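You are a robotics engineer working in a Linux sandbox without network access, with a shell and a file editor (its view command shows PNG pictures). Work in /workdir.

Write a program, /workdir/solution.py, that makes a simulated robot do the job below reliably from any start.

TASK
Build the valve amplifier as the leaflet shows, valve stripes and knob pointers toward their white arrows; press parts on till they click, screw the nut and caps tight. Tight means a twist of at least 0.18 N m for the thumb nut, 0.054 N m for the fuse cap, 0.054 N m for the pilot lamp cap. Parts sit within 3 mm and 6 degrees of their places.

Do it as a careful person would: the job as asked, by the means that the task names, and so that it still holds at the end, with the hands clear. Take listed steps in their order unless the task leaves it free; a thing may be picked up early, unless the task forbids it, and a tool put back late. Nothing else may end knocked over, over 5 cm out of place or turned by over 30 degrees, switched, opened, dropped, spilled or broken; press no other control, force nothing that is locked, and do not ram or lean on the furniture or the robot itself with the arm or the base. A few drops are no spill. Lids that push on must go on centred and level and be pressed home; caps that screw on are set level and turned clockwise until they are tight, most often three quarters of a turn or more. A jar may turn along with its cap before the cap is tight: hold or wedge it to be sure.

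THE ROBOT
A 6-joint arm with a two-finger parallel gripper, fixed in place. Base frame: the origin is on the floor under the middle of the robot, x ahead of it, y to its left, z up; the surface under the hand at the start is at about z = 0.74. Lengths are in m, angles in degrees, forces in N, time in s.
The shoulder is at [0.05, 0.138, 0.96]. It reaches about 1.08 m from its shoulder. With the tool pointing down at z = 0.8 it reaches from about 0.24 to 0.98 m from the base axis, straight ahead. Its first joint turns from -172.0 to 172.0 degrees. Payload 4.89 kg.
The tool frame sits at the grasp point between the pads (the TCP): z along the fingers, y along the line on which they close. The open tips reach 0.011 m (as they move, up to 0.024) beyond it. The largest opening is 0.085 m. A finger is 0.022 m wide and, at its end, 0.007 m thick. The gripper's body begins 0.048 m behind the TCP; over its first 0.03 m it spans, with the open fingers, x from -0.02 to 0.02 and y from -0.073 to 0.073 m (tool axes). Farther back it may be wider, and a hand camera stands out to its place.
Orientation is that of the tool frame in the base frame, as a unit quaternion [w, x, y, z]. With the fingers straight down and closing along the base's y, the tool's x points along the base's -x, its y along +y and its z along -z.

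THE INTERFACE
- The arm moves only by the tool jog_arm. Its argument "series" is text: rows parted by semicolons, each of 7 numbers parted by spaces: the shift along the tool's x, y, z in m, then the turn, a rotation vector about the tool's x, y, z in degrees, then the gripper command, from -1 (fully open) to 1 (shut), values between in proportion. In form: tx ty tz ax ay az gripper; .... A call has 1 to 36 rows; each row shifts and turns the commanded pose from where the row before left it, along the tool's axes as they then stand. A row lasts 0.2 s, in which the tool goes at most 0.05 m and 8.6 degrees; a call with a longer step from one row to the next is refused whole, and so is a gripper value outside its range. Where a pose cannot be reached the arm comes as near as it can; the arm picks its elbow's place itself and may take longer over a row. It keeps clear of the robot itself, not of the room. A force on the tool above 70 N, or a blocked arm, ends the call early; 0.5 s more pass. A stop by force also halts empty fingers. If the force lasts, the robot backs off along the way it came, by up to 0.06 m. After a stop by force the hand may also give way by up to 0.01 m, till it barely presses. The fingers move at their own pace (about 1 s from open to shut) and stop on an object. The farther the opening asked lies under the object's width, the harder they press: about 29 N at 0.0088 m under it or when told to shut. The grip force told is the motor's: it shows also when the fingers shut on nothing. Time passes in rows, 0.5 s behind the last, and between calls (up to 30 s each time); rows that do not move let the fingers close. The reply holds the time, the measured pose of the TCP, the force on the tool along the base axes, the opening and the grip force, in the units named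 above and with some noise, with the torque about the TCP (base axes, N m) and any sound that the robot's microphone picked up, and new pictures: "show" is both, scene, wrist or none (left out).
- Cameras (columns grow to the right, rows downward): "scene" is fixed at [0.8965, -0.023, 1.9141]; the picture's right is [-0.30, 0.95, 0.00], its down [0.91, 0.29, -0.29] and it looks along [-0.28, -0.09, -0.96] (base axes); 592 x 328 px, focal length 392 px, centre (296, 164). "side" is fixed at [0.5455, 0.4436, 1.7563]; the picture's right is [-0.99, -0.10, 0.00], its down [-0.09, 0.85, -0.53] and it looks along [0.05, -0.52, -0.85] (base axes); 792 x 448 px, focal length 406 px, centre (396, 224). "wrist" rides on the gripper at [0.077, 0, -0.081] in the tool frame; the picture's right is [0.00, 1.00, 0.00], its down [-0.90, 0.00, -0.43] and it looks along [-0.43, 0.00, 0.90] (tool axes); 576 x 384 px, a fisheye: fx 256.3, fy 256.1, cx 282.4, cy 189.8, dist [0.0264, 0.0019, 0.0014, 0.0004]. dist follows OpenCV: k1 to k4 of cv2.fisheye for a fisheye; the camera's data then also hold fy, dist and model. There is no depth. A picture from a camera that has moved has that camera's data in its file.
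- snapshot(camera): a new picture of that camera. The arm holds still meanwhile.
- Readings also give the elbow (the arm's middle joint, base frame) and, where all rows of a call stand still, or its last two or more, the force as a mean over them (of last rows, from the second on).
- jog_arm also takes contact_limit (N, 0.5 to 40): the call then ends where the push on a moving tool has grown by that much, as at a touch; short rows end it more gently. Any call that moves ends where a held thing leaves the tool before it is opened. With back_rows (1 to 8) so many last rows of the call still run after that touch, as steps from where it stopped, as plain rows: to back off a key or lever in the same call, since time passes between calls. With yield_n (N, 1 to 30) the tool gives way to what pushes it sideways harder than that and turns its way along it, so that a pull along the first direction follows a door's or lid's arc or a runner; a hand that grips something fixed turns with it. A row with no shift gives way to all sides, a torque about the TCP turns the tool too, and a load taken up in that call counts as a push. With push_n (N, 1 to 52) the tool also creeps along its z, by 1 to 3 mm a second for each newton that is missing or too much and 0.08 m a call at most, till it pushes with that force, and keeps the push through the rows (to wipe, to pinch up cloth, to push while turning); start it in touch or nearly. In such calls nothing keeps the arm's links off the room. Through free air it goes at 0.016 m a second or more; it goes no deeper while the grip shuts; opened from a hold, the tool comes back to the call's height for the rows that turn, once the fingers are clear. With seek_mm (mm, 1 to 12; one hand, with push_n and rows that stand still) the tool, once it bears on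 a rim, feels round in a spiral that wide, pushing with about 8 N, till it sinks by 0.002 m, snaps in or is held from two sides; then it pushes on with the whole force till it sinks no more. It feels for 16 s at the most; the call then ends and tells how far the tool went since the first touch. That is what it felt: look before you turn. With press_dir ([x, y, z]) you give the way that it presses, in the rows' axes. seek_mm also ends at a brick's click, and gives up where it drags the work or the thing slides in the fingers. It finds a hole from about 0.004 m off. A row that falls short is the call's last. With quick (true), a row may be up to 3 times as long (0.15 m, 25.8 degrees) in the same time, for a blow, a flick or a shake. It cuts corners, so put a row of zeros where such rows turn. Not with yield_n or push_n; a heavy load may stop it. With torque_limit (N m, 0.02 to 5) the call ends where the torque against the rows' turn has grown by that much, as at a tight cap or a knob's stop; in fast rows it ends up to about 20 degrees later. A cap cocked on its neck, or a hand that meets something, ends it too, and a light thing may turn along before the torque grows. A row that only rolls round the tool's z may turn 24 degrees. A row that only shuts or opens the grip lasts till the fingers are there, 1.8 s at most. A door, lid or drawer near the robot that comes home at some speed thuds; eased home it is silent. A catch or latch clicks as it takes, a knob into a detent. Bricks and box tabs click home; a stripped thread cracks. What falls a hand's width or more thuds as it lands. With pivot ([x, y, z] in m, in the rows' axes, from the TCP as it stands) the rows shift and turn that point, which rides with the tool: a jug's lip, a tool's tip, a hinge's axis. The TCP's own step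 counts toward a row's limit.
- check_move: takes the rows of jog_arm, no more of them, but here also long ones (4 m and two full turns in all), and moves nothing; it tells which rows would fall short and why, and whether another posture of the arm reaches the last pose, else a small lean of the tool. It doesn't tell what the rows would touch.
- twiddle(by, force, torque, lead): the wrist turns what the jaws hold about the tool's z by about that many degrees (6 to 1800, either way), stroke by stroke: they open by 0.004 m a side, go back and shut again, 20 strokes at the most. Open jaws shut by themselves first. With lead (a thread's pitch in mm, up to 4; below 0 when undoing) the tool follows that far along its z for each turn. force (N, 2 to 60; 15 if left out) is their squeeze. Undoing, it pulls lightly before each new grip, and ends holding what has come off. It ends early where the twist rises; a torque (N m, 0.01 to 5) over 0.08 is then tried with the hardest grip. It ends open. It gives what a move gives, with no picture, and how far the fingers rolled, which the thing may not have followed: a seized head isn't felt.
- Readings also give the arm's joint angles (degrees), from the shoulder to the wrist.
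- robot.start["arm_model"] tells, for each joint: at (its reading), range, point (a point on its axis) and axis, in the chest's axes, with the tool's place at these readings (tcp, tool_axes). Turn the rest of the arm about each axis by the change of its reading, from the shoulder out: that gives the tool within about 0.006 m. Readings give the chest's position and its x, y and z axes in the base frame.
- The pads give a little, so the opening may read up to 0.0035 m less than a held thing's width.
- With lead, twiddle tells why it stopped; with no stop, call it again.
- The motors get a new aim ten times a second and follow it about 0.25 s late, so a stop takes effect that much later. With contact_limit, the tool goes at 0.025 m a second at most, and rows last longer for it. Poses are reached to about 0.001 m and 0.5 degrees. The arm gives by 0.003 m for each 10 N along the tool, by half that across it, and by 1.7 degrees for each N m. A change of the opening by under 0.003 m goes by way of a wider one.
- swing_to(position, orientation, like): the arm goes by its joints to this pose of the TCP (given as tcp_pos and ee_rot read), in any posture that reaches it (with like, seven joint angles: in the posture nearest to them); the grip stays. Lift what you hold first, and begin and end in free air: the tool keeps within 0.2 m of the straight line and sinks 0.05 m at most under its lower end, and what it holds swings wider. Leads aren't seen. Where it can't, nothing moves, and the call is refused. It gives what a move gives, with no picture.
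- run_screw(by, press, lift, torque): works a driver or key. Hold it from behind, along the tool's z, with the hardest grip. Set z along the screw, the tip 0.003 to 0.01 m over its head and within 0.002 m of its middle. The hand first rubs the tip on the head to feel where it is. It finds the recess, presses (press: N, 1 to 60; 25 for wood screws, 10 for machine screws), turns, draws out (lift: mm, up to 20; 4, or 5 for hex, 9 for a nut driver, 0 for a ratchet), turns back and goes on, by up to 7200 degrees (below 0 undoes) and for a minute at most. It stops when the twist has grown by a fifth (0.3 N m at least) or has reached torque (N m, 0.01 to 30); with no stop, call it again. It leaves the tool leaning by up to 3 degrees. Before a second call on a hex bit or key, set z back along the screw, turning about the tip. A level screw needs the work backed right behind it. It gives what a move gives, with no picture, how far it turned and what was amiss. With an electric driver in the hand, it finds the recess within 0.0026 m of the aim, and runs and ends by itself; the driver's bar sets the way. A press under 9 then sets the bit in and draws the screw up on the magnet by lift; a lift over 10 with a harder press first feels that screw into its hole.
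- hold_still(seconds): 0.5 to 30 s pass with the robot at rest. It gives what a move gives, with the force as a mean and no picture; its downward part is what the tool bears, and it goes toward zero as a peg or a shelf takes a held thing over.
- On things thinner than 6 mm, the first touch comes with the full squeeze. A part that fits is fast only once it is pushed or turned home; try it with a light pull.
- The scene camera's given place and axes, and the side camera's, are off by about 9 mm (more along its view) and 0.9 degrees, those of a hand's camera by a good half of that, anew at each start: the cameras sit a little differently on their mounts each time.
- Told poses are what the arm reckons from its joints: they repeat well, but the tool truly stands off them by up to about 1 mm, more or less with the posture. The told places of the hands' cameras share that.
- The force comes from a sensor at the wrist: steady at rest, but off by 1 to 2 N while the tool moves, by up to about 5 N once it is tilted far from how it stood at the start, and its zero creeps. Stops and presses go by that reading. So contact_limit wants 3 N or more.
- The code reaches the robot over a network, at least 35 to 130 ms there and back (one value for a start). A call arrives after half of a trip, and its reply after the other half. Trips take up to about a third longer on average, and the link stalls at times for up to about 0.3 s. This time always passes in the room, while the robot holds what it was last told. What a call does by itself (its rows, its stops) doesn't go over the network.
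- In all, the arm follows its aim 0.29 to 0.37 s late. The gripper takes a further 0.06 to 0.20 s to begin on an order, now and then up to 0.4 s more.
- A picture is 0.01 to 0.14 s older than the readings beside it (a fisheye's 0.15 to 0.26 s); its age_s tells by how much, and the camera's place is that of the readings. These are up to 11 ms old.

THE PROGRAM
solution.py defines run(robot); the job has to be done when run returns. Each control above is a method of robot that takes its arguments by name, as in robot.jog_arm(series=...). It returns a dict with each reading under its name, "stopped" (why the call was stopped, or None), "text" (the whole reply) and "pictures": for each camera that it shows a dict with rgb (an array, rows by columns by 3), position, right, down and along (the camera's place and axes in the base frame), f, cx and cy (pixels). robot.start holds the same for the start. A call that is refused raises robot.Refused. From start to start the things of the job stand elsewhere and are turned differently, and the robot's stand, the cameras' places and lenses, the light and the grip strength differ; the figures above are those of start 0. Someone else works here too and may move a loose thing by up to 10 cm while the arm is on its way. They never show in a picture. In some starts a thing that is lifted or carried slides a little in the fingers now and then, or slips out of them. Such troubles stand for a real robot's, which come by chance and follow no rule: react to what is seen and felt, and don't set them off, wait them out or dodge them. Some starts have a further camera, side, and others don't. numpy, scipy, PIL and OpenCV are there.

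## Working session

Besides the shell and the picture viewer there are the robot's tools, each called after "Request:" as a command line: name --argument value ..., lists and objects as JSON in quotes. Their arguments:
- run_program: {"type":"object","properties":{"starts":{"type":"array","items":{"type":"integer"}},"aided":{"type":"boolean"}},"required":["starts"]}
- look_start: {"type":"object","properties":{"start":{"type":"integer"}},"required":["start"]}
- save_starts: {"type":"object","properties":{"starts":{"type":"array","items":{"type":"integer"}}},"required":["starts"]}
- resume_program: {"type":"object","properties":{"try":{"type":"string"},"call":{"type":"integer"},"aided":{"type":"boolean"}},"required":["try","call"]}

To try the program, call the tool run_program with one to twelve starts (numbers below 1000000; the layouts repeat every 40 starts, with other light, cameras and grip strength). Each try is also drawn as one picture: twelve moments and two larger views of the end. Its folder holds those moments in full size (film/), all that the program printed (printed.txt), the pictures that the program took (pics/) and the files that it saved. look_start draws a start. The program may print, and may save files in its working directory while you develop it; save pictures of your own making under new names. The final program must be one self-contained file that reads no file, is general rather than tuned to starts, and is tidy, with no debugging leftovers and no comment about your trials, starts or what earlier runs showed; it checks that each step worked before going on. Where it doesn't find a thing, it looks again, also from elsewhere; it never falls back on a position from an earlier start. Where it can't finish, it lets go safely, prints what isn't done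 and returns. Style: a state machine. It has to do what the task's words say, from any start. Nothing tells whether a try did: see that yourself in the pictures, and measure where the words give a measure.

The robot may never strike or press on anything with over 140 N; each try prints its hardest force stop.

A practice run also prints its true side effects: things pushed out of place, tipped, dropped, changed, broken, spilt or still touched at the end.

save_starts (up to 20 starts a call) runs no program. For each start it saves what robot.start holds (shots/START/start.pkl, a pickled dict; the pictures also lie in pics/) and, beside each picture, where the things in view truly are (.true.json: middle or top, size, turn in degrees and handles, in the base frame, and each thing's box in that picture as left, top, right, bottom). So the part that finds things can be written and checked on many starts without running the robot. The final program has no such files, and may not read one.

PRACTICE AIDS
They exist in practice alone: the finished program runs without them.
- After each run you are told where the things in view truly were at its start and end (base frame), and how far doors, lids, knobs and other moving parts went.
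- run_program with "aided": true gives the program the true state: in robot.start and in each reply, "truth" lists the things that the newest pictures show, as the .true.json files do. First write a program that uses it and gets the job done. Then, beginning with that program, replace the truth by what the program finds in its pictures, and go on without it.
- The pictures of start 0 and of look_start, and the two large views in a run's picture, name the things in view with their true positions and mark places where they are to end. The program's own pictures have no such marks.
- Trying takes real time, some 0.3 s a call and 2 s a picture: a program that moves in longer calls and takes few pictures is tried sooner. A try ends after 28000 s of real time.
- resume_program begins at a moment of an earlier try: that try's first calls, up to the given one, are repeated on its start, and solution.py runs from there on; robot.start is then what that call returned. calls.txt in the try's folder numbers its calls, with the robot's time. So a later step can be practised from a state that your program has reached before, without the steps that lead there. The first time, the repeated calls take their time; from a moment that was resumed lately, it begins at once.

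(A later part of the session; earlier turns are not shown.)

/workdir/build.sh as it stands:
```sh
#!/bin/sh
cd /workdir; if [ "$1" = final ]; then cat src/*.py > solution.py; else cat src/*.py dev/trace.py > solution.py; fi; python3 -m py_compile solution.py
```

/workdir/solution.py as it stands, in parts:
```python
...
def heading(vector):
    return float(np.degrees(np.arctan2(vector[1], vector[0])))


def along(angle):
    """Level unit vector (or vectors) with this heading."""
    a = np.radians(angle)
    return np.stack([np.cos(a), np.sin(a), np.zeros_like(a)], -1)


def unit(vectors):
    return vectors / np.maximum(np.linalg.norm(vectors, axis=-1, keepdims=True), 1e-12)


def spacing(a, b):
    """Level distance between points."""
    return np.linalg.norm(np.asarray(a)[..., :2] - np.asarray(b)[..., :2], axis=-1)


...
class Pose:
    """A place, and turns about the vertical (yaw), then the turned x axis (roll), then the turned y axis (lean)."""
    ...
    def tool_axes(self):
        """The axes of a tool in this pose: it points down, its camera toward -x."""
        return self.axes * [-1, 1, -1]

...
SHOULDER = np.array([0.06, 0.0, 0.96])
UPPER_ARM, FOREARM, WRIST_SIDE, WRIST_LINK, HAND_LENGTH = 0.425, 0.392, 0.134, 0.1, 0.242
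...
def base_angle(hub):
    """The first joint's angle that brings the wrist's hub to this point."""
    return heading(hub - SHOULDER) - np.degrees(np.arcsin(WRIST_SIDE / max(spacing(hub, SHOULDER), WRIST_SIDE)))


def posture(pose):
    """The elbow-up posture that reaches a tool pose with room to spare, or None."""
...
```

View /workdir/v/a.png

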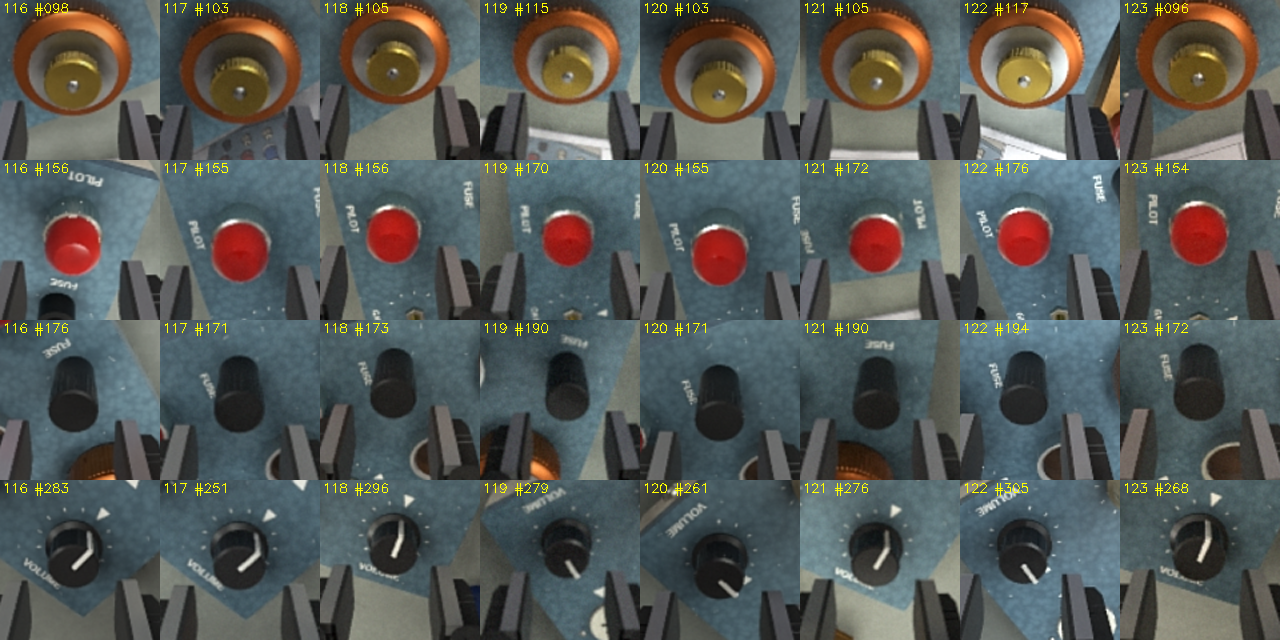

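Request:
run_program --starts '[124,125,126,127,128,129,130,131]'

```text
start 124: the program ran to its end; ended at 1050 s after 389 calls; force stops 0; side effects: none; picture: runs/055_start124/film.png
truly, at the start (base frame, m): amplifier chassis middle [0.57, -0.395, 0.793], turned -138.0 degrees; ring transformer middle [0.321, -0.255, 0.755], turned 88.0 degrees; clamping washer middle [0.688, -0.002, 0.773], turned -120.0 degrees; rectifier valve middle [0.72, 0.054, 0.802], turned -100.0 degrees; power valve middle [0.747, -0.036, 0.794], turned -135.0 degrees; power valve middle [0.779, 0.02, 0.794], turned -90.0 degrees; small valve middle [0.684, -0.147, 0.783], turned -145.0 degrees; small valve middle [0.625, -0.113, 0.783], turned -110.0 degrees; valve shield middle [0.356, -0.566, 0.772], turned 43.0 degrees; valve shield middle [0.231, -0.574, 0.772], turned 104.0 degrees; can capacitor middle [0.476, -0.612, 0.765], turned -104.0 degrees; can capacitor middle [0.265, -0.381, 0.765], turned 5.0 degrees; red knob middle [0.278, -0.463, 0.75], turned 59.0 degrees; cream knob middle [0.447, -0.73, 0.75], turned -85.0 degrees; cream knob middle [0.372, -0.796, 0.75], turned 4.0 degrees; black knob middle [0.427, -0.534, 0.75], turned -71.0 degrees
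truly, at the end (base frame, m): amplifier chassis middle [0.57, -0.395, 0.793], turned -138.0 degrees; ring transformer middle [0.694, -0.361, 0.812], turned 89.0 degrees; clamping washer middle [0.694, -0.361, 0.829], turned -137.0 degrees; rectifier valve middle [0.64, -0.421, 0.84], turned -140.0 degrees; power valve middle [0.584, -0.471, 0.832], turned -137.0 degrees; power valve middle [0.528, -0.521, 0.832], turned -137.0 degrees; small valve middle [0.476, -0.476, 0.821], turned -138.0 degrees; small valve middle [0.527, -0.431, 0.821], turned -139.0 degrees; valve shield middle [0.476, -0.476, 0.829], turned 58.0 degrees; valve shield middle [0.527, -0.431, 0.829], turned 116.0 degrees; can capacitor middle [0.574, -0.388, 0.821], turned -122.0 degrees; can capacitor middle [0.618, -0.346, 0.821], turned 124.0 degrees; red knob middle [0.565, -0.307, 0.81], turned -138.0 degrees; cream knob middle [0.521, -0.347, 0.81], turned -138.0 degrees; cream knob middle [0.476, -0.387, 0.81], turned -138.0 degrees; black knob middle [0.431, -0.427, 0.81], turned -138.0 degrees

start 125: the program ran to its end; ended at 1209 s after 444 calls; force stops 0; side effects: none; picture: runs/055_start125/film.png
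truly, at the start (base frame, m): amplifier chassis middle [0.74, -0.249, 0.793], turned -92.0 degrees; ring transformer middle [0.676, -0.529, 0.755], turned -1.0 degrees; clamping washer middle [0.611, 0.087, 0.773], turned -56.0 degrees; fuse middle [0.646, 0.034, 0.768], turned -56.0 degrees; rectifier valve middle [0.575, 0.14, 0.802], turned -36.0 degrees; power valve middle [0.667, 0.125, 0.794], turned -71.0 degrees; power valve middle [0.632, 0.178, 0.794], turned -26.0 degrees; small valve middle [0.739, 0.018, 0.783], turned -81.0 degrees; small valve middle [0.682, -0.02, 0.783], turned -46.0 degrees; valve shield middle [0.56, -0.718, 0.772], turned 142.0 degrees; valve shield middle [0.873, -0.633, 0.772], turned 141.0 degrees; can capacitor middle [0.503, -0.354, 0.765], turned -19.0 degrees; can capacitor middle [0.48, -0.51, 0.765], turned 15.0 degrees; red knob middle [0.665, -0.674, 0.75], turned 107.0 degrees; cream knob middle [0.536, -0.593, 0.75], turned 99.0 degrees; cream knob middle [0.663, -0.454, 0.75], turned 25.0 degrees
truly, at the end (base frame, m): amplifier chassis middle [0.739, -0.249, 0.793], turned -92.0 degrees; ring transformer middle [0.801, -0.136, 0.812], turned -91.0 degrees; clamping washer middle [0.801, -0.136, 0.828], turned -60.0 degrees; rectifier valve middle [0.806, -0.216, 0.84], turned -93.0 degrees; power valve middle [0.801, -0.366, 0.832], turned -92.0 degrees; power valve middle [0.804, -0.291, 0.832], turned -90.0 degrees; small valve middle [0.733, -0.373, 0.821], turned -91.0 degrees; small valve middle [0.735, -0.305, 0.821], turned -92.0 degrees; valve shield middle [0.735, -0.305, 0.829], turned 171.0 degrees; valve shield middle [0.733, -0.373, 0.829], turned 141.0 degrees; can capacitor middle [0.737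, -0.181, 0.821], turned 116.0 degrees; can capacitor middle [0.737, -0.241, 0.821], turned 0.0 degrees; red knob middle [0.673, -0.192, 0.81], turned -92.0 degrees; cream knob middle [0.671, -0.252, 0.81], turned -92.0 degrees; cream knob middle [0.669, -0.312, 0.81], turned -91.0 degrees; black knob middle [0.667, -0.372, 0.81], turned -92.0 degrees

start 126: the program ran to its end; ended at 309 s after 133 calls; force stops 0; side effects: none; picture: runs/055_start126/film.png
truly, at the start (base frame, m): amplifier chassis middle [0.569, -0.153, 0.793], turned 15.0 degrees; ring transformer middle [0.894, -0.498, 0.755], turned -15.0 degrees; clamping washer middle [0.49, 0.17, 0.773], turned -68.0 degrees; fuse middle [0.514, 0.111, 0.768], turned -68.0 degrees; rectifier valve middle [0.466, 0.23, 0.802], turned -48.0 degrees; power valve middle [0.553, 0.195, 0.794], turned -83.0 degrees; power valve middle [0.529, 0.255, 0.794], turned -38.0 degrees; small valve middle [0.6, 0.077, 0.783], turned -93.0 degrees; small valve middle [0.537, 0.051, 0.783], turned -58.0 degrees; valve shield middle [0.685, -0.535, 0.772], turned -2.0 degrees; valve shield middle [0.729, -0.365, 0.772], turned -148.0 degrees; can capacitor middle [0.453, -0.546, 0.765], turned -167.0 degrees; can capacitor middle [0.648, -0.451, 0.765], turned 69.0 degrees; red knob middle [0.793, -0.516, 0.75], turned 78.0 degrees; cream knob middle [0.653, -0.637, 0.75], turned -8.0 degrees; cream knob middle [0.429, -0.381, 0.75], turned 86.0 degrees
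truly, at the end (base frame, m): amplifier chassis middle [0.569, -0.153, 0.793], turned 15.0 degrees; ring transformer middle [0.443, -0.128, 0.812], turned -150.0 degrees; clamping washer middle [0.419, 0.008, 0.741], turned -63.0 degrees; fuse middle [0.514, 0.111, 0.768], turned -68.0 degrees; rectifier valve middle [0.466, 0.23, 0.802], turned -48.0 degrees; power valve middle [0.553, 0.195, 0.794], turned -83.0 degrees; power valve middle [0.529, 0.255, 0.794], turned -38.0 degrees; small valve middle [0.6, 0.077, 0.783], turned -93.0 degrees; small valve middle [0.537, 0.051, 0.783], turned -58.0 degrees; valve shield middle [0.685, -0.535, 0.772], turned -2.0 degrees; valve shield middle [0.729, -0.365, 0.772], turned -148.0 degrees; can capacitor middle [0.453, -0.546, 0.765], turned -167.0 degrees; can capacitor middle [0.648, -0.451, 0.765], turned 69.0 degrees; red knob middle [0.793, -0.516, 0.75], turned 78.0 degrees; cream knob middle [0.653, -0.637, 0.75], turned -8.0 degrees; cream knob middle [0.429, -0.381, 0.75], turned 86.0 degrees
aim: the part has slipped out of the fingers
aim: the part has slipped out of the fingers
search: there is no free way
search: there is no free way
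search: there is no free way
search: there is no free way
search: there is no free way
search: there is no free way
search: there is no free way
search: there is no free way
search: there is no free way
not done: the washer is not fitted
not done: the thumb nut is not fitted
not done: the bulb is not fitted
not done: the fuse is not fitted
not done: the lamp cap is not fitted
not done: the fuse cap is not fitted
not done: the red knob is not fitted
not done: the cream knob is not fitted
not done: the cream knob is not fitted
not done: the black knob is not fitted
not done: the capacitor is not fitted
not done: the capacitor is not fitted
not done: the rectifier valve is not fitted
not done: the power valve is not fitted
not done: the power valve is not fitted
not done: the small valve is not fitted
not done: the small valve is not fitted
not done: the shield is not fitted
not done: the shield is not fitted

start 127: the program ran to its end; ended at 1156 s after 419 calls; force stops 0; side effects: none; picture: runs/055_start127/film.png
truly, at the start (base frame, m): amplifier chassis middle [0.547, -0.033, 0.793], turned -179.0 degrees; ring transformer middle [0.645, -0.294, 0.755], turned -73.0 degrees; clamping washer middle [0.463, 0.254, 0.773], turned -66.0 degrees; fuse middle [0.489, 0.195, 0.768], turned -66.0 degrees; rectifier valve middle [0.437, 0.312, 0.802], turned -46.0 degrees; power valve middle [0.525, 0.282, 0.794], turned -81.0 degrees; power valve middle [0.499, 0.34, 0.794], turned -36.0 degrees; small valve middle [0.577, 0.165, 0.783], turned -91.0 degrees; small valve middle [0.515, 0.137, 0.783], turned -56.0 degrees; valve shield middle [0.544, -0.183, 0.772], turned -95.0 degrees; valve shield middle [0.54, -0.439, 0.772], turned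 -127.0 degrees; can capacitor middle [0.38, -0.422, 0.765], turned -93.0 degrees; can capacitor middle [0.591, -0.515, 0.765], turned -153.0 degrees; red knob middle [0.475, -0.276, 0.75], turned 126.0 degrees; cream knob middle [0.551, -0.377, 0.75], turned 3.0 degrees; cream knob middle [0.628, -0.454, 0.75], turned -157.0 degrees
truly, at the end (base frame, m): amplifier chassis middle [0.546, -0.033, 0.793], turned -179.0 degrees; ring transformer middle [0.663, -0.088, 0.812], turned -118.0 degrees; clamping washer middle [0.662, -0.088, 0.828], turned -93.0 degrees; rectifier valve middle [0.583, -0.098, 0.84], turned 180.0 degrees; power valve middle [0.508, -0.1, 0.832], turned -178.0 degrees; power valve middle [0.433, -0.101, 0.832], turned -179.0 degrees; small valve middle [0.422, -0.034, 0.821], turned -178.0 degrees; small valve middle [0.49, -0.032, 0.821], turned -179.0 degrees; valve shield middle [0.49, -0.032, 0.829], turned -95.0 degrees; valve shield middle [0.422, -0.034, 0.829], turned 128.0 degrees; can capacitor middle [0.614, -0.027, 0.821], turned -93.0 degrees; can capacitor middle [0.554, -0.031, 0.821], turned -168.0 degrees; red knob middle [0.6, 0.036, 0.81], turned -179.0 degrees; cream knob middle [0.54, 0.035, 0.81], turned -178.0 degrees; cream knob middle [0.48, 0.034, 0.81], turned -179.0 degrees; black knob middle [0.42, 0.032, 0.81], turned -178.0 degrees

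start 128: the program ran to its end; ended at 1207 s after 421 calls; force stops 0; side effects: none; picture: runs/055_start128/film.png
truly, at the start (base frame, m): amplifier chassis middle [0.788, -0.056, 0.793], turned -92.0 degrees; ring transformer middle [0.765, -0.407, 0.755], turned -164.0 degrees; clamping washer middle [0.711, 0.284, 0.773], turned -85.0 degrees; fuse middle [0.717, 0.22, 0.768], turned -85.0 degrees; rectifier valve middle [0.706, 0.348, 0.802], turned -65.0 degrees; power valve middle [0.779, 0.29, 0.794], turned -100.0 degrees; power valve middle [0.773, 0.353, 0.794], turned -55.0 degrees; small valve middle [0.79, 0.162, 0.783], turned -110.0 degrees; small valve middle [0.722, 0.156, 0.783], turned -75.0 degrees; valve shield middle [0.789, -0.534, 0.772], turned 132.0 degrees; valve shield middle [0.654, -0.27, 0.772], turned -59.0 degrees; can capacitor middle [0.784, -0.288, 0.765], turned 134.0 degrees; can capacitor middle [0.859, -0.308, 0.765], turned -78.0 degrees; red knob middle [0.465, -0.503, 0.75], turned 10.0 degrees; cream knob middle [0.671, -0.511, 0.75], turned 23.0 degrees; cream knob middle [0.856, -0.575, 0.75], turned -25.0 degrees
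truly, at the end (base frame, m): amplifier chassis middle [0.787, -0.056, 0.793], turned -92.0 degrees; ring transformer middle [0.849, 0.057, 0.812], turned 91.0 degrees; clamping washer middle [0.849, 0.058, 0.828], turned -58.0 degrees; fuse middle [0.777, 0.075, 0.814], turned -85.0 degrees; rectifier valve middle [0.854, -0.023, 0.84], turned -92.0 degrees; power valve middle [0.852, -0.098, 0.832], turned -92.0 degrees; power valve middle [0.849, -0.173, 0.832], turned -92.0 degrees; small valve middle [0.781, -0.18, 0.821], turned -91.0 degrees; small valve middle [0.783, -0.112, 0.821], turned -92.0 degrees; valve shield middle [0.781, -0.18, 0.829], turned 147.0 degrees; valve shield middle [0.783, -0.112, 0.829], turned -46.0 degrees; can capacitor middle [0.785, 0.012, 0.821], turned -109.0 degrees; can capacitor middle [0.785, -0.048, 0.821], turned -93.0 degrees; red knob middle [0.721, 0.001, 0.81], turned -93.0 degrees; cream knob middle [0.719, -0.059, 0.81], turned -91.0 degrees; cream knob middle [0.717, -0.119, 0.81], turned -92.0 degrees

start 129: the program ran to its end; ended at 1187 s after 409 calls; force stops 0; side effects: none; picture: runs/055_start129/film.png
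truly, at the start (base frame, m): amplifier chassis middle [0.534, -0.23, 0.793], turned -167.0 degrees; ring transformer middle [0.339, -0.479, 0.755], turned -97.0 degrees; clamping washer middle [0.554, 0.083, 0.773], turned -83.0 degrees; fuse middle [0.562, 0.019, 0.768], turned -83.0 degrees; rectifier valve middle [0.547, 0.146, 0.802], turned -63.0 degrees; power valve middle [0.622, 0.091, 0.794], turned -98.0 degrees; power valve middle [0.614, 0.154, 0.794], turned -53.0 degrees; small valve middle [0.637, -0.036, 0.783], turned -108.0 degrees; small valve middle [0.569, -0.044, 0.783], turned -73.0 degrees; valve shield middle [0.721, -0.477, 0.772], turned 79.0 degrees; valve shield middle [0.408, -0.65, 0.772], turned 20.0 degrees; can capacitor middle [0.644, -0.402, 0.765], turned 75.0 degrees; can capacitor middle [0.517, -0.441, 0.765], turned -43.0 degrees; red knob middle [0.428, -0.512, 0.75], turned 156.0 degrees; cream knob middle [0.534, -0.548, 0.75], turned -167.0 degrees; cream knob middle [0.56, -0.617, 0.75], turned -149.0 degrees
truly, at the end (base frame, m): amplifier chassis middle [0.534, -0.229, 0.793], turned -167.0 degrees; ring transformer middle [0.659, -0.261, 0.812], turned -97.0 degrees; clamping washer middle [0.658, -0.26, 0.828], turned -79.0 degrees; fuse middle [0.658, -0.187, 0.814], turned -99.0 degrees; rectifier valve middle [0.582, -0.286, 0.84], turned -169.0 degrees; power valve middle [0.509, -0.302, 0.832], turned -167.0 degrees; power valve middle [0.436, -0.318, 0.832], turned -167.0 degrees; small valve middle [0.412, -0.254, 0.821], turned -167.0 degrees; small valve middle [0.478, -0.239, 0.821], turned -168.0 degrees; valve shield middle [0.412, -0.254, 0.829], turned 109.0 degrees; valve shield middle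 [0.478, -0.239, 0.829], turned 20.0 degrees; can capacitor middle [0.541, -0.225, 0.821], turned 60.0 degrees; can capacitor middle [0.599, -0.21, 0.821], turned 17.0 degrees; red knob middle [0.572, -0.151, 0.81], turned -168.0 degrees; cream knob middle [0.514, -0.164, 0.81], turned -168.0 degrees; cream knob middle [0.455, -0.177, 0.81], turned -167.0 degrees

start 130: the program ran to its end; ended at 1634 s after 480 calls; force stops 0; side effects: none; picture: runs/055_start130/film.png
truly, at the start (base frame, m): amplifier chassis middle [0.663, -0.171, 0.793], turned 10.0 degrees; ring transformer middle [0.874, -0.544, 0.755], turned -89.0 degrees; clamping washer middle [0.701, 0.131, 0.773], turned -92.0 degrees; fuse middle [0.699, 0.067, 0.768], turned -92.0 degrees; rectifier valve middle [0.703, 0.195, 0.802], turned -72.0 degrees; power valve middle [0.769, 0.129, 0.794], turned -107.0 degrees; power valve middle [0.771, 0.193, 0.794], turned -62.0 degrees; small valve middle [0.766, 0.001, 0.783], turned -117.0 degrees; small valve middle [0.698, 0.003, 0.783], turned -82.0 degrees; valve shield middle [0.83, -0.338, 0.772], turned -167.0 degrees; valve shield middle [0.63, -0.49, 0.772], turned 46.0 degrees; can capacitor middle [0.793, -0.476, 0.765], turned -94.0 degrees; can capacitor middle [0.685, -0.613, 0.765], turned -150.0 degrees; red knob middle [0.825, -0.738, 0.75], turned 99.0 degrees; cream knob middle [0.693, -0.721, 0.75], turned -75.0 degrees; cream knob middle [0.794, -0.417, 0.75], turned 135.0 degrees
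truly, at the end (base frame, m): amplifier chassis middle [0.663, -0.171, 0.793], turned 10.0 degrees; ring transformer middle [0.539, -0.135, 0.812], turned 160.0 degrees; clamping washer middle [0.538, -0.134, 0.828], turned -71.0 degrees; fuse middle [0.537, -0.208, 0.814], turned -107.0 degrees; rectifier valve middle [0.616, -0.112, 0.84], turned 9.0 degrees; power valve middle [0.69, -0.099, 0.832], turned 10.0 degrees; power valve middle [0.764, -0.085, 0.832], turned 11.0 degrees; small valve middle [0.785, -0.151, 0.821], turned 10.0 degrees; small valve middle [0.718, -0.163, 0.821], turned 10.0 degrees; valve shield middle [0.785, -0.151, 0.829], turned 163.0 degrees; valve shield middle [0.718, -0.163, 0.829], turned 45.0 degrees; can capacitor middle [0.655, -0.174, 0.821], turned -123.0 degrees; can capacitor middle [0.596, -0.187, 0.821], turned 165.0 degrees; red knob middle [0.621, -0.248, 0.81], turned 10.0 degrees; cream knob middle [0.739, -0.226, 0.81], turned 10.0 degrees; cream knob middle [0.68, -0.237, 0.81], turned 11.0 degrees
aim: the part has slipped out of the fingers
pick: the part has slipped out of the fingers
aim: the thumb nut does not show well in the fingers

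start 131: the program ran to its end; ended at 1221 s after 465 calls; force stops 0; side effects: none; picture: runs/055_start131/film.png
truly, at the start (base frame, m): amplifier chassis middle [0.678, -0.185, 0.793], turned -89.0 degrees; ring transformer middle [0.643, -0.401, 0.755], turned -90.0 degrees; clamping washer middle [0.51, 0.168, 0.773], turned -66.0 degrees; fuse middle [0.536, 0.109, 0.768], turned -66.0 degrees; rectifier valve middle [0.484, 0.227, 0.802], turned -46.0 degrees; power valve middle [0.572, 0.195, 0.794], turned -81.0 degrees; power valve middle [0.547, 0.254, 0.794], turned -36.0 degrees; small valve middle [0.624, 0.078, 0.783], turned -91.0 degrees; small valve middle [0.561, 0.051, 0.783], turned -56.0 degrees; valve shield middle [0.382, -0.587, 0.772], turned 167.0 degrees; valve shield middle [0.831, -0.684, 0.772], turned -92.0 degrees; can capacitor middle [0.54, -0.435, 0.765], turned -76.0 degrees; can capacitor middle [0.721, -0.562, 0.765], turned 77.0 degrees; red knob middle [0.503, -0.504, 0.75], turned -29.0 degrees; cream knob middle [0.49, -0.052, 0.75], turned -116.0 degrees; cream knob middle [0.848, -0.549, 0.75], turned 85.0 degrees
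truly, at the end (base frame, m): amplifier chassis middle [0.677, -0.185, 0.793], turned -89.0 degrees; ring transformer middle [0.733, -0.068, 0.812], turned -180.0 degrees; clamping washer middle [0.732, -0.069, 0.828], turned -138.0 degrees; fuse middle [0.66, -0.055, 0.814], turned -81.0 degrees; rectifier valve middle [0.742, -0.148, 0.84], turned -88.0 degrees; power valve middle [0.746, -0.298, 0.832], turned -88.0 degrees; power valve middle [0.744, -0.223, 0.832], turned -88.0 degrees; small valve middle [0.678, -0.309, 0.821], turned -88.0 degrees; small valve middle [0.676, -0.241, 0.821], turned -88.0 degrees; valve shield middle [0.676, -0.241, 0.829], turned -163.0 degrees; valve shield middle [0.678, -0.309, 0.829], turned 162.0 degrees; can capacitor middle [0.671, -0.117, 0.821], turned 44.0 degrees; can capacitor middle [0.675, -0.177, 0.821], turned 77.0 degrees; red knob middle [0.608, -0.132, 0.81], turned -89.0 degrees; cream knob middle [0.609, -0.192, 0.81], turned -88.0 degrees; cream knob middle [0.611, -0.252, 0.81], turned -89.0 degrees
aim: the part has slipped out of the fingers
```

```bash
cd /workdir && cp solution.py dev/solution_v9_final.py && tail -75 runs/055_start126/calls.txt | tr '\n' ';' ; echo; python3 - <<'EOF'
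import glob,json,numpy as np
for p in sorted(glob.glob('/workdir/runs/055_start126/pics/*_wrist.json'))[-14:]:
    j=json.load(open(p)); dn,al=np.array(j['down']),np.array(j['along'])
    x=-0.9*dn-0.43*al; z=-0.43*dn+0.9*al
    print(p[-14:],np.round(np.array(j['position'])-0.077*x+0.081*z,3),np.round(z,2),np.round(j['right'],2))
EOF
```

```text
59 154.3 s jog_arm;60 155.4 s jog_arm;61 156.5 s jog_arm;62 159.7 s jog_arm;63 161.0 s jog_arm;64 163.1 s jog_arm;65 167.2 s jog_arm;66 168.3 s jog_arm;67 170.1 s jog_arm;68 171.2 s jog_arm;69 172.6 s jog_arm;70 173.8 s jog_arm;71 179.3 s jog_arm;72 180.5 s jog_arm;73 185.7 s jog_arm;74 187.0 s jog_arm;75 189.5 s jog_arm;76 191.3 s jog_arm;77 192.4 s jog_arm;78 194.0 s jog_arm;79 195.5 s jog_arm;80 196.8 s jog_arm;81 202.0 s jog_arm;82 203.1 s jog_arm;83 208.7 s jog_arm;84 209.9 s jog_arm;85 212.5 s jog_arm;86 216.1 s jog_arm;87 218.8 s jog_arm;88 220.0 s jog_arm;89 221.1 s jog_arm;90 224.9 s jog_arm;91 226.7 s jog_arm;92 228.6 s jog_arm;93 234.8 s jog_arm;94 239.7 s jog_arm;95 240.9 s jog_arm;96 243.2 s jog_arm;97 244.3 s jog_arm;98 245.4 s jog_arm;99 249.8 s jog_arm;100 251.1 s jog_arm;101 253.2 s jog_arm;102 255.5 s jog_arm;103 256.6 s jog_arm;104 257.9 s jog_arm;105 264.3 s jog_arm;106 265.4 s jog_arm;107 273.5 s jog_arm;108 274.6 s jog_arm;109 276.8 s jog_arm;110 278.0 s jog_arm;111 282.3 s jog_arm;112 283.8 s jog_arm;113 286.0 s jog_arm;114 286.8 s jog_arm;115 287.9 s jog_arm;116 289.1 s jog_arm;117 290.9 s jog_arm;118 292.1 s jog_arm;119 293.2 s jog_arm;120 294.3 s jog_arm;121 295.4 s jog_arm;122 296.5 s jog_arm;123 297.6 s jog_arm;124 298.8 s jog_arm;125 299.9 s jog_arm;126 301.0 s jog_arm;127 302.2 s jog_arm;128 303.3 s jog_arm;129 304.4 s jog_arm;130 305.5 s jog_arm;131 306.6 s jog_arm;132 307.8 s jog_arm;133 309.1 s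 jog_arm;
032_wrist.json [ 0.573 -0.18   0.886] [-0.01  0.   -1.  ] [ 0.97  0.23 -0.  ]
034_wrist.json [ 0.595 -0.144  0.887] [-0. -0. -1.] [-0.24  0.97 -0.  ]
037_wrist.json [ 0.559 -0.122  0.886] [ 0.  0. -1.] [-0.97 -0.24 -0.  ]
040_wrist.json [ 0.887 -0.5    0.843] [ 0.37  0.06 -0.93] [-0.16  0.99  0.  ]
057_wrist.json [ 0.57  -0.52   0.844] [ 0. -0. -1.] [0.59 0.81 0.  ]
067_wrist.json [ 0.443 -0.126  0.888] [ 0.01  0.01 -1.  ] [ 0.81 -0.59  0.  ]
073_wrist.json [ 0.444 -0.125  0.861] [ 0.01  0.01 -1.  ] [ 0.81 -0.59  0.  ]
076_wrist.json [0.49  0.17  0.843] [-0.  0. -1.] [ 0.93 -0.36 -0.  ]
085_wrist.json [ 0.442 -0.129  0.878] [-0. -0. -1.] [ 0.93 -0.36 -0.  ]
099_wrist.json [ 0.441 -0.131  0.873] [-0. -0. -1.] [ 0.93 -0.36 -0.  ]
120_wrist.json [0.417 0.022 0.843] [ 0.2  -0.79 -0.58] [-0.97 -0.25  0.  ]
133_wrist.json [0.379 0.006 0.991] [ 0.  0. -1.] [-0.02  1.    0.  ]
136_wrist.json [0.415 0.019 0.843] [ 0.23 -0.78 -0.57] [-0.96 -0.28 -0.  ]
142_wrist.json [0.415 0.019 0.792] [ 0.23 -0.79 -0.57] [-0.96 -0.28 -0.  ]
```

View /workdir/runs/055_start126/film.png

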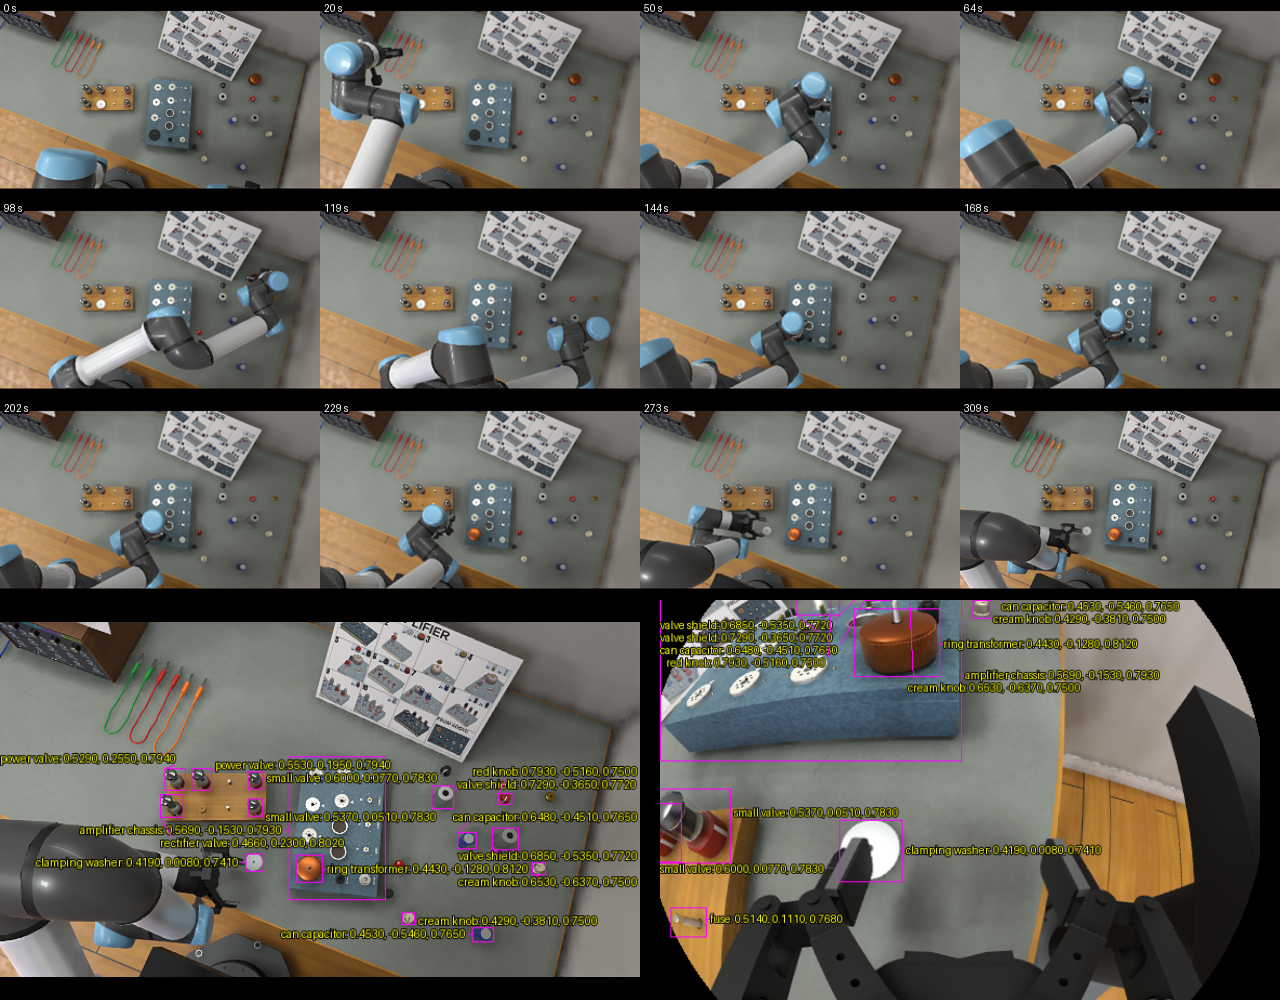

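```bash
cd /workdir && python3 - <<'EOF'
import glob,json,numpy as np,cv2
import solution as S
from solution import *
def pose_of(n):
    j=json.load(open(f'/workdir/runs/055_start126/pics/{n:03d}_wrist.json')); dn,al=np.array(j['down']),np.array(j['along'])
    x=-0.9*dn-0.43*al; z=-0.43*dn+0.9*al; y=np.array(j['right']); x,z=unit(x),unit(z)
    at=np.array(j['position'])-0.077*x+0.081*z
    return Pose(at,heading(y)-90,*np.degrees([np.arctan2(x[2],-z[2]),np.arcsin(y[2])]))
for n in (120,136,142):
    p=pose_of(n); tx,_,tz=p.tool_axes.T; hub=p.at-HAND_LENGTH*tz
    base=base_angle(hub); left=along(base+90.); link=unit(np.cross(tz,left)); span=hub-WRIST_LINK*link-WRIST_SIDE*left-SHOULDER
    el=np.degrees(np.arccos((span@span-UPPER_ARM**2-FOREARM**2)/(2*UPPER_ARM*FOREARM)))
    print(n,p,'hub',spacing(hub,SHOULDER),'elbow',el,'wrist',np.degrees(np.arccos(tz@left)),'twist',np.degrees(np.arctan2(np.cross(tx,link)@tz,-link@tx)),posture(p) is not None)
T=[]
for n in (73,76,85,99,120,133,136,142):
    im=cv2.resize(cv2.imread(f'runs/055_start126/pics/{n:03d}_wrist.png')[130:310,192:372],(320,320),interpolation=cv2.INTER_CUBIC); cv2.putText(im,str(n),(2,14),0,.5,(0,255,255),1); T.append(im)
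cv2.imwrite('v/a.png',np.vstack([np.hstack(T[:4]),np.hstack(T[4:])]))
EOF
sed -n 40,60p runs/055_start126/calls.txt | tr '\n' ';'
```

```text
120 Pose(at=array([0.41681479, 0.02153005, 0.84317541]), yaw=-255.52326360763033, lean=np.float64(54.76168380557315), roll=np.float64(0.06302537017451124)) hub 0.37407937244651196 elbow 144.6328153224418 wrist 144.75523282162976 twist -91.33192069594298 True
136 Pose(at=array([0.41460656, 0.01864211, 0.84291231]), yaw=-254.0026622778346, lean=np.float64(54.863510629888914), roll=np.float64(-0.02864789095020337)) hub 0.36554463617733024 elbow 146.0180455199532 wrist 144.77483002731248 twist -94.60791074770324 True
142 Pose(at=array([0.41496848, 0.01895398, 0.79160483]), yaw=-253.99557525291212, lean=np.float64(55.34884333188018), roll=np.float64(-0.034377469770497784)) hub 0.3663650444332081 elbow 145.54833516360807 wrist 145.27295893220176 twist -94.26707135845403 False
40 111.8 s jog_arm;41 112.9 s jog_arm;42 114.8 s jog_arm;43 117.5 s jog_arm;44 118.6 s jog_arm;45 120.4 s jog_arm;46 121.5 s jog_arm;47 125.5 s jog_arm;48 127.0 s jog_arm;49 129.1 s jog_arm;50 134.2 s jog_arm;51 135.3 s jog_arm;52 137.0 s jog_arm;53 143.8 s jog_arm;54 145.2 s jog_arm;55 146.7 s jog_arm;56 147.8 s jog_arm;57 151.6 s jog_arm;58 152.7 s jog_arm;59 154.3 s jog_arm;60 155.4 s jog_arm;
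```

View /workdir/v/a.png

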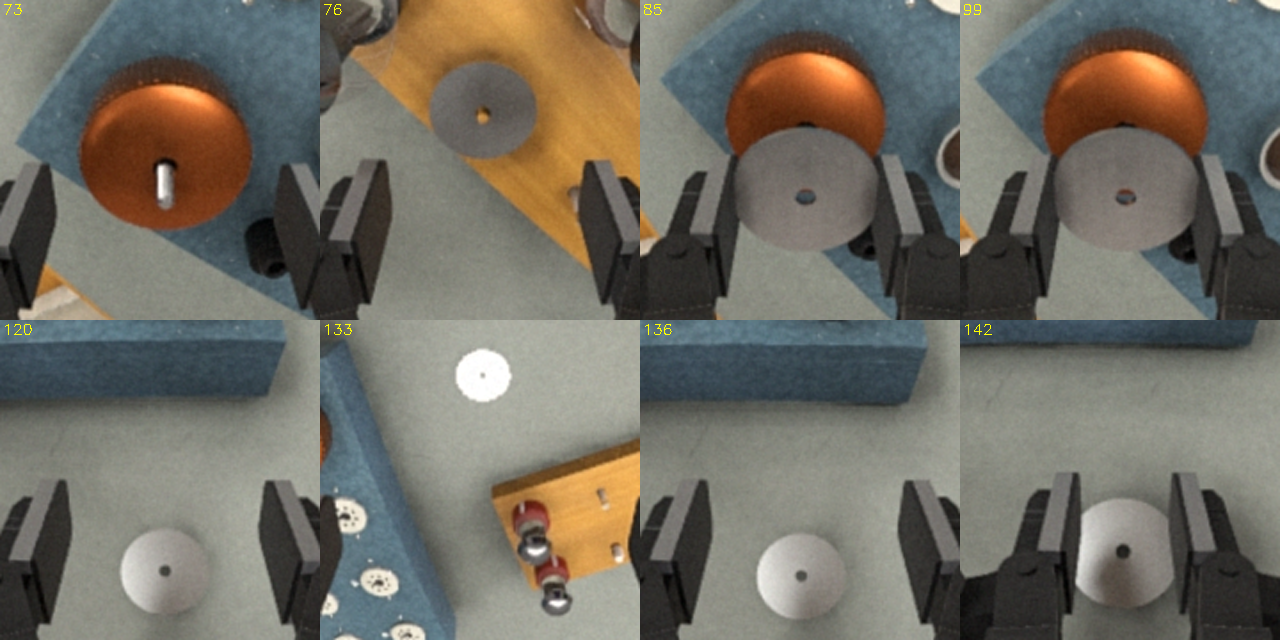

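```bash
cd /workdir && ./build.sh && cat dev/trace.py && cat dev/seg.py
```

```text
# ======== development trace
import pickle as _pk, time as _tm, traceback as _tb, sys as _sys
_LOG=open('trace.txt','w'); _VIEWS=[]; _ST={'s':'','job':None}; _print=print
def _p(*a): _print(*a,file=_LOG,flush=True)
print=_p
def _f(v,s=1,n=1): return '['+' '.join(f'{x*s:.{n}f}' for x in v)+']'
_call=Arm.call
def call(self,control,**k):
    _call(self,control,**k); r=self.reply; j=_ST['job']; _ST['n']=_ST.get('n',0)+1
    if r['stopped'] or r.get('heard') or control!='jog_arm' or 'push_n' in k:
        ex=' '.join(f'{a.split()[-1]}={b}' for a,b in r.items() if a in('heard','fingers rolled') or 'since' in a or 'went' in a)
        why=(r['stopped'] or '').split('; the commanded')[0].replace('stopped in row','row').replace('the force on the tool changed by as much as was asked','touch')
        _p(f"      #{_ST['n']} {control[:3]}{' seek' if 'seek_mm' in k else ''} F{_f(r['force'])} w{r['gripper_width']*1e3:.1f} h{j.foot_height if j and j.held and j.world.chassis else 0:.1f}",why[:150],ex)
Arm.call=call
_settle=Arm.settle
def settle(self,pose,**k):
    n=_ST['n']; r=_settle(self,pose,**k); _p(f"      settle n{_ST['n']-n} e{_f(self.pose.at-pose.at,1e3)} {self.pose.yaw-pose.yaw:.1f} {self.pose.lean-pose.lean:.1f}"); return r
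Arm.settle=settle
_fd=Job.feel_down
def feel_down(self,depth,step=0.002):
    a=self.arm.pose; r=_fd(self,depth,step); _p(f'      down {depth*1e3:.1f} went{_f(self.arm.pose.at-a.at,1e3)}'); return r
Job.feel_down=feel_down
_look=Job.look
def look(self):
    v=_look(self); pic=dict(self.arm.reply['pictures']['wrist']); pic['rgb']=cv2.imencode('.png',pic['rgb'])[1]
    P=lambda p:p and (p.at,p.yaw,p.lean,p.roll)
    _VIEWS.append(dict(state=_ST['s'],n=_ST['n'],step=20-len(self.todo),pic=pic,tool=P(v.tool),opening=v.opening,held=P(self.held),part=self.part and (self.part.kind.name,P(self.part.pose),self.part.place),mount=self.camera.mount.copy(),cast=self.camera.cast,chassis=P(self.world.chassis),rack=P(self.world.rack),leaflet=P(self.world.leaflet),table=(P(self.world.table),self.world.table_half),parts=[(p.kind.name,P(p.pose),p.place) for p in self.world.parts],truth=self.arm.reply.get('truth')))
    return v
Job.look=look
_align=align
def align(views,outline,pose,**k):
    q,s=_align(views,outline,pose,**k)
    who=_sys._getframe(1).f_code.co_name
    if who in('measure_held','check','inspect_racked'): _p(f'      {who} d{_f(pose.to_local(q.at),1e3)} yaw{q.yaw-pose.yaw:.1f} lean{q.lean-pose.lean:.1f},{q.roll-pose.roll:.1f} s{s:.2f}')
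    return q,s
_mark=read_mark
def read_mark(view,kind,pose):
    a,c=_mark(view,kind,pose); _p(f'      mark {wrap(a-view.tool.yaw):.1f} c{c:.2f}'); return a,c
_rel=relocate
def relocate(view,ch,near):
    q=_rel(view,ch,near); _p('      relocate',q and f'd{_f(q.to_world(ch.to_local(near))-near,1e3)} yaw{q.yaw-ch.yaw:.2f}'); return q
def _run(self):
    _ST['job']=self; state=self.survey; t0=_tm.time(); log=Counter()
    while state:
        _ST['s']=n=state.__name__; a=self.arm; p=a.pose
        if n in('search','withdraw','regrip','set_down','make_room'): log[f'{20-len(self.todo)}{n}']+=1
        if n!='choose': _p(f"{20-len(self.todo)} {self.todo[0].kind.name if self.todo else ''} {n} #{_ST.get('n',0)} t{a.reply['clock']:.0f} r{_tm.time()-t0:.0f} at{_f(p.at,1,3)} y{p.yaw:.0f} l{p.lean:.0f} w{a.width*1e3:.1f}"+(f" h{self.foot_height:.1f} held{_f(self.held.at,1e3)}" if self.held else '')+(f" part{_f(self.part.pose.at,1,3)} s{self.part.score:.2f}" if n in('approach','pick') else ''))
        try: state=state()
        except Trouble as e:
            log[f'{20-len(self.todo)}{n}:{e}'[:70]]+=1; _p('   TROUBLE',e); state=self.report if n=='finish' else self.recover
        if n=='take_stock': _p('   stock',_f(self.camera.mount,1e3),' '.join(f'{p.kind.name}:{p.score:.2f}' for p in self.world.parts if p.place=='loose'))
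    _print('left',len(self.todo),self.faults,'; '.join(f'{k}*{v}' if v>1 else k for k,v in log.items())[:500] if 'PROB' not in globals() else '')
def run(robot):
    try: _run(Job(robot))
    finally: _pk.dump(_VIEWS,open('views.pkl','wb'))
import sys,re,glob
run=sys.argv[1]; L=open(glob.glob(f'/workdir/runs/{run}')[0]+'/trace.txt').read().splitlines()
for step in sys.argv[2:]:
    on=False; out=[]
    for l in L:
        if l[:1].isdigit():
            on=l.split()[0]==step
            if on:
                m=re.search(r' (\w+) #(\d+) .*?at(\[.*?\]) y(\S+) l(\S+)(.*)',l); s=m[1]
                p=re.search(r'part(\[.*?\]) s(\S+)',l)
                out.append(s[:6]+m[2]+(p[1].replace('0.','.')+p[2][1:] if p and s=='approach' else f'(y{m[4]} l{m[5]})' if s in('pick',) else ''))
        elif on and ('TROUBLE' in l or 'DROPPED' in l or 'GIVEUP' in l):
            m=re.search(r"'centre': (\[.*?\])",l)
            out.append('<'+(' '.join(l.split()[1:3])+(m[1] if m else '') if 'DROPPED' in l else l.strip().replace('TROUBLE ','')[:45])+'>')
    s=' '.join(o for o in out if not o.startswith('recove') and 'test drop' not in o); s=re.sub(r'(search\d+ )(search\d+ )+',lambda m:m[1][:-1]+f'x{m[0].count("search")} ',s)
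    print(run,step,':',s[:int(__import__('os').environ.get('N',900))])
```

Request:
run_program --starts '[126]' --aided true

```text
start 126: the program ran to its end; ended at 1132 s after 405 calls; force stops 0; side effects: none; picture: runs/056_start126/film.png
truly, at the start (base frame, m): amplifier chassis middle [0.569, -0.153, 0.793], turned 15.0 degrees; ring transformer middle [0.894, -0.498, 0.755], turned -15.0 degrees; clamping washer middle [0.49, 0.17, 0.773], turned -68.0 degrees; fuse middle [0.514, 0.111, 0.768], turned -68.0 degrees; rectifier valve middle [0.466, 0.23, 0.802], turned -48.0 degrees; power valve middle [0.553, 0.195, 0.794], turned -83.0 degrees; power valve middle [0.529, 0.255, 0.794], turned -38.0 degrees; small valve middle [0.6, 0.077, 0.783], turned -93.0 degrees; small valve middle [0.537, 0.051, 0.783], turned -58.0 degrees; valve shield middle [0.685, -0.535, 0.772], turned -2.0 degrees; valve shield middle [0.729, -0.365, 0.772], turned -148.0 degrees; can capacitor middle [0.453, -0.546, 0.765], turned -167.0 degrees; can capacitor middle [0.648, -0.451, 0.765], turned 69.0 degrees; red knob middle [0.793, -0.516, 0.75], turned 78.0 degrees; cream knob middle [0.653, -0.637, 0.75], turned -8.0 degrees; cream knob middle [0.429, -0.381, 0.75], turned 86.0 degrees
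truly, at the end (base frame, m): amplifier chassis middle [0.568, -0.152, 0.793], turned 15.0 degrees; ring transformer middle [0.441, -0.126, 0.812], turned 63.0 degrees; clamping washer middle [0.442, -0.126, 0.828], turned -51.0 degrees; fuse middle [0.446, -0.2, 0.814], turned -68.0 degrees; rectifier valve middle [0.517, -0.098, 0.84], turned 15.0 degrees; power valve middle [0.589, -0.078, 0.832], turned 15.0 degrees; power valve middle [0.662, -0.059, 0.832], turned 15.0 degrees; small valve middle [0.688, -0.122, 0.821], turned 15.0 degrees; small valve middle [0.623, -0.14, 0.821], turned 15.0 degrees; valve shield middle [0.688, -0.122, 0.829], turned -2.0 degrees; valve shield middle [0.623, -0.14, 0.829], turned -177.0 degrees; can capacitor middle [0.503, -0.174, 0.821], turned -167.0 degrees; can capacitor middle [0.561, -0.156, 0.821], turned 39.0 degrees; red knob middle [0.533, -0.232, 0.81], turned 14.0 degrees; cream knob middle [0.649, -0.201, 0.81], turned 15.0 degrees; cream knob middle [0.591, -0.217, 0.81], turned 15.0 degrees
left 0 [] 0set_down; 2set_down
```

```bash
cd /workdir && grep -n -A22 "^1 washer approach" runs/056_start126/trace.txt | cut -c1-170 | head -40; cat dev/lib.py | head -40; sed -n 66,104p runs/055_start126/calls.txt | awk '{printf "%s:%.1f ", $1, $2-p; p=$2}'
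```

```text
30:1 washer approach #59 t149 r141 at[0.441 -0.126 0.860] y84 l-1 w66.0 part[0.489 0.170 0.772] s1.00
31-      inspect_racked d[0.1 -0.4 0.0] yaw-0.2 lean0.0,0.0 s0.66
32-      inspect_racked d[0.2 -0.3 0.0] yaw0.0 lean0.0,0.0 s0.92
33-1 washer pick #61 t154 r148 at[0.489 0.170 0.842] y74 l0 w58.0 part[0.489 0.170 0.772] s1.00
34-      settle n2 e[0.3 0.1 0.3] 0.2 0.3
35-      down 52.3 went[-0.2 -0.1 -53.0]
36-1 washer aim #66 t164 r156 at[0.489 0.170 0.820] y69 l-0 w40.8 h6.0 held[-0.1 0.0 -17.5]
37-      measure_held d[0.7 0.7 0.0] yaw0.0 lean0.0,0.0 s0.80
38-      measure_held d[-0.2 0.7 1.1] yaw0.0 lean0.0,0.0 s0.83
39-      measure_held d[-1.6 -0.0 2.9] yaw0.0 lean1.2,0.0 s0.77
40-      relocate d[0.4 0.1 0.0] yaw-0.00
41-1 washer insert #68 t169 r165 at[0.442 -0.127 0.877] y84 l0 w40.8 h63.7 held[0.6 0.7 -17.5]
42-      settle n3 e[1.1 0.1 0.1] -0.1 0.2
43-      #72 jog F[-0.7 0.5 -1.1] w40.8 h48.7 row 5: touch 
44-      down 28.1 went[-1.0 0.1 -6.4]
45-      #73 jog F[0.2 -0.5 0.3] w40.8 h36.3 row 9: touch 
46-      down 21.7 went[0.3 -0.2 -12.4]
47-1 washer release #73 t177 r173 at[0.443 -0.128 0.850] y84 l-0 w40.8 h36.3 held[0.6 0.7 -17.5]
48-1 washer check #75 t180 r176 at[0.443 -0.128 0.884] y84 l-0 w49.5
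49-      relocate d[-0.1 -0.0 0.0] yaw0.01
50-      check d[0.0 -0.6 0.1] yaw0.0 lean0.0,0.0 s0.86
51-2 thumb nut approach #76 t181 r177 at[0.443 -0.128 0.884] y84 l-0 w49.5 part[0.834 -0.621 0.740] s0.56
52-2 thumb nut pick #78 t187 r183 at[0.830 -0.616 0.844] y124 l22 w40.8 part[0.836 -0.622 0.740] s0.85
import glob,pickle,sys,time
for _f in sorted(glob.glob('/workdir/src/*.py')): exec(compile(open(_f).read(),_f,'exec'))
def datasets(pat='runs/01[45]_*'):
    for d in sorted(glob.glob(pat)):
        try: T,L=pickle.load(open(d+'/log.pkl','rb'))
        except FileNotFoundError: continue
        T=list(T)
        for l in L:
            for t in l[5] or []:
                if not any(spacing(t['centre'],u['centre'])<0.005 for u in T): T.append(t)
        yield d,T,L
def save(n,im): cv2.imwrite('/workdir/v/'+n+'.png',np.clip(im,0,255).astype(np.uint8)[...,::-1] if im.ndim==3 else np.clip(im,0,255).astype(np.uint8))
def tile(T,n):
    T=list(T)
    while len(T)%n: T.append(T[0]*0)
    return np.vstack([np.hstack(T[i:i+n]) for i in range(0,len(T),n)])
def views_of(L,cam=None):
    cam=cam or Camera()
    V=[View(l[1],cam,Pose(l[2],l[3],l[4]),FULL_OPENING) for l in L]
    cam.mat=mat_tint(V[3])
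    return V,cam
def world_of(d,L):
    m,mat,ta,ty,half,ca,cy,ra,ry,la,ly=pickle.load(open('/workdir/dev/fixed.pkl','rb'))[d]
    V,cam=views_of(L,Camera(m,mat,4)); W=World(); W.table=Pose(ta,ty); W.table_half=half; W.chassis=Pose(ca,cy); W.rack=Pose(ra,ry); W.leaflet=Pose(la,ly)
    return V,W
KINDS={k.name:k for k in [s.kind for s in STEPS]}
def PP(t): return t and Pose(*t)
def load_run(d):
    return pickle.load(open(sorted(glob.glob(f'/workdir/runs/{d}*'))[0]+'/views.pkl','rb'))
def cam_of(e): return Camera(e['mount'].copy(),e['cast'] if 'cast' in e else np.zeros(2) if e['mat'] is None else (e['mat']-MAT_TINT)*0.96,3)
def view_at(e):
    pic=dict(e['pic']); pic['rgb']=cv2.imdecode(pic['rgb'],1)
    return View(pic,cam_of(e),PP(e['tool']),e['opening'])
def world_at(e):
    W=World(); W.table=PP(e['table'][0]); W.table_half=e['table'][1]; W.chassis=PP(e['chassis']); W.rack=PP(e['rack']); W.leaflet=PP(e['leaflet'])
    W.parts=[Part(KINDS[n],PP(p),{'table':'loose'}.get(pl,pl)) for n,p,pl in e['parts']]
    return W
def overlay(v,kind,pose,half=45,z=2.5,col=(0,255,0),im=None,c=None):
    c=v.project(pose.to_world(UP*kind.height/2)).astype(int) if c is None else c
    if im is None: im=cv2.resize(cv2.getRectSubPix(v.rgb,(2*half,2*half),(c[0]-0.5,c[1]-0.5)),None,fx=z,fy=z,interpolation=cv2.INTER_CUBIC)
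66:168.3 67:1.8 68:1.1 69:1.4 70:1.2 71:5.5 72:1.2 73:5.2 74:1.3 75:2.5 76:1.8 77:1.1 78:1.6 79:1.5 80:1.3 81:5.2 82:1.1 83:5.6 84:1.2 85:2.6 86:3.6 87:2.7 88:1.2 89:1.1 90:3.8 91:1.8 92:1.9 93:6.2 94:4.9 95:1.2 96:2.3 97:1.1 98:1.1 99:4.4 100:1.3 101:2.1 102:2.3 103:1.1 104:1.3 
```

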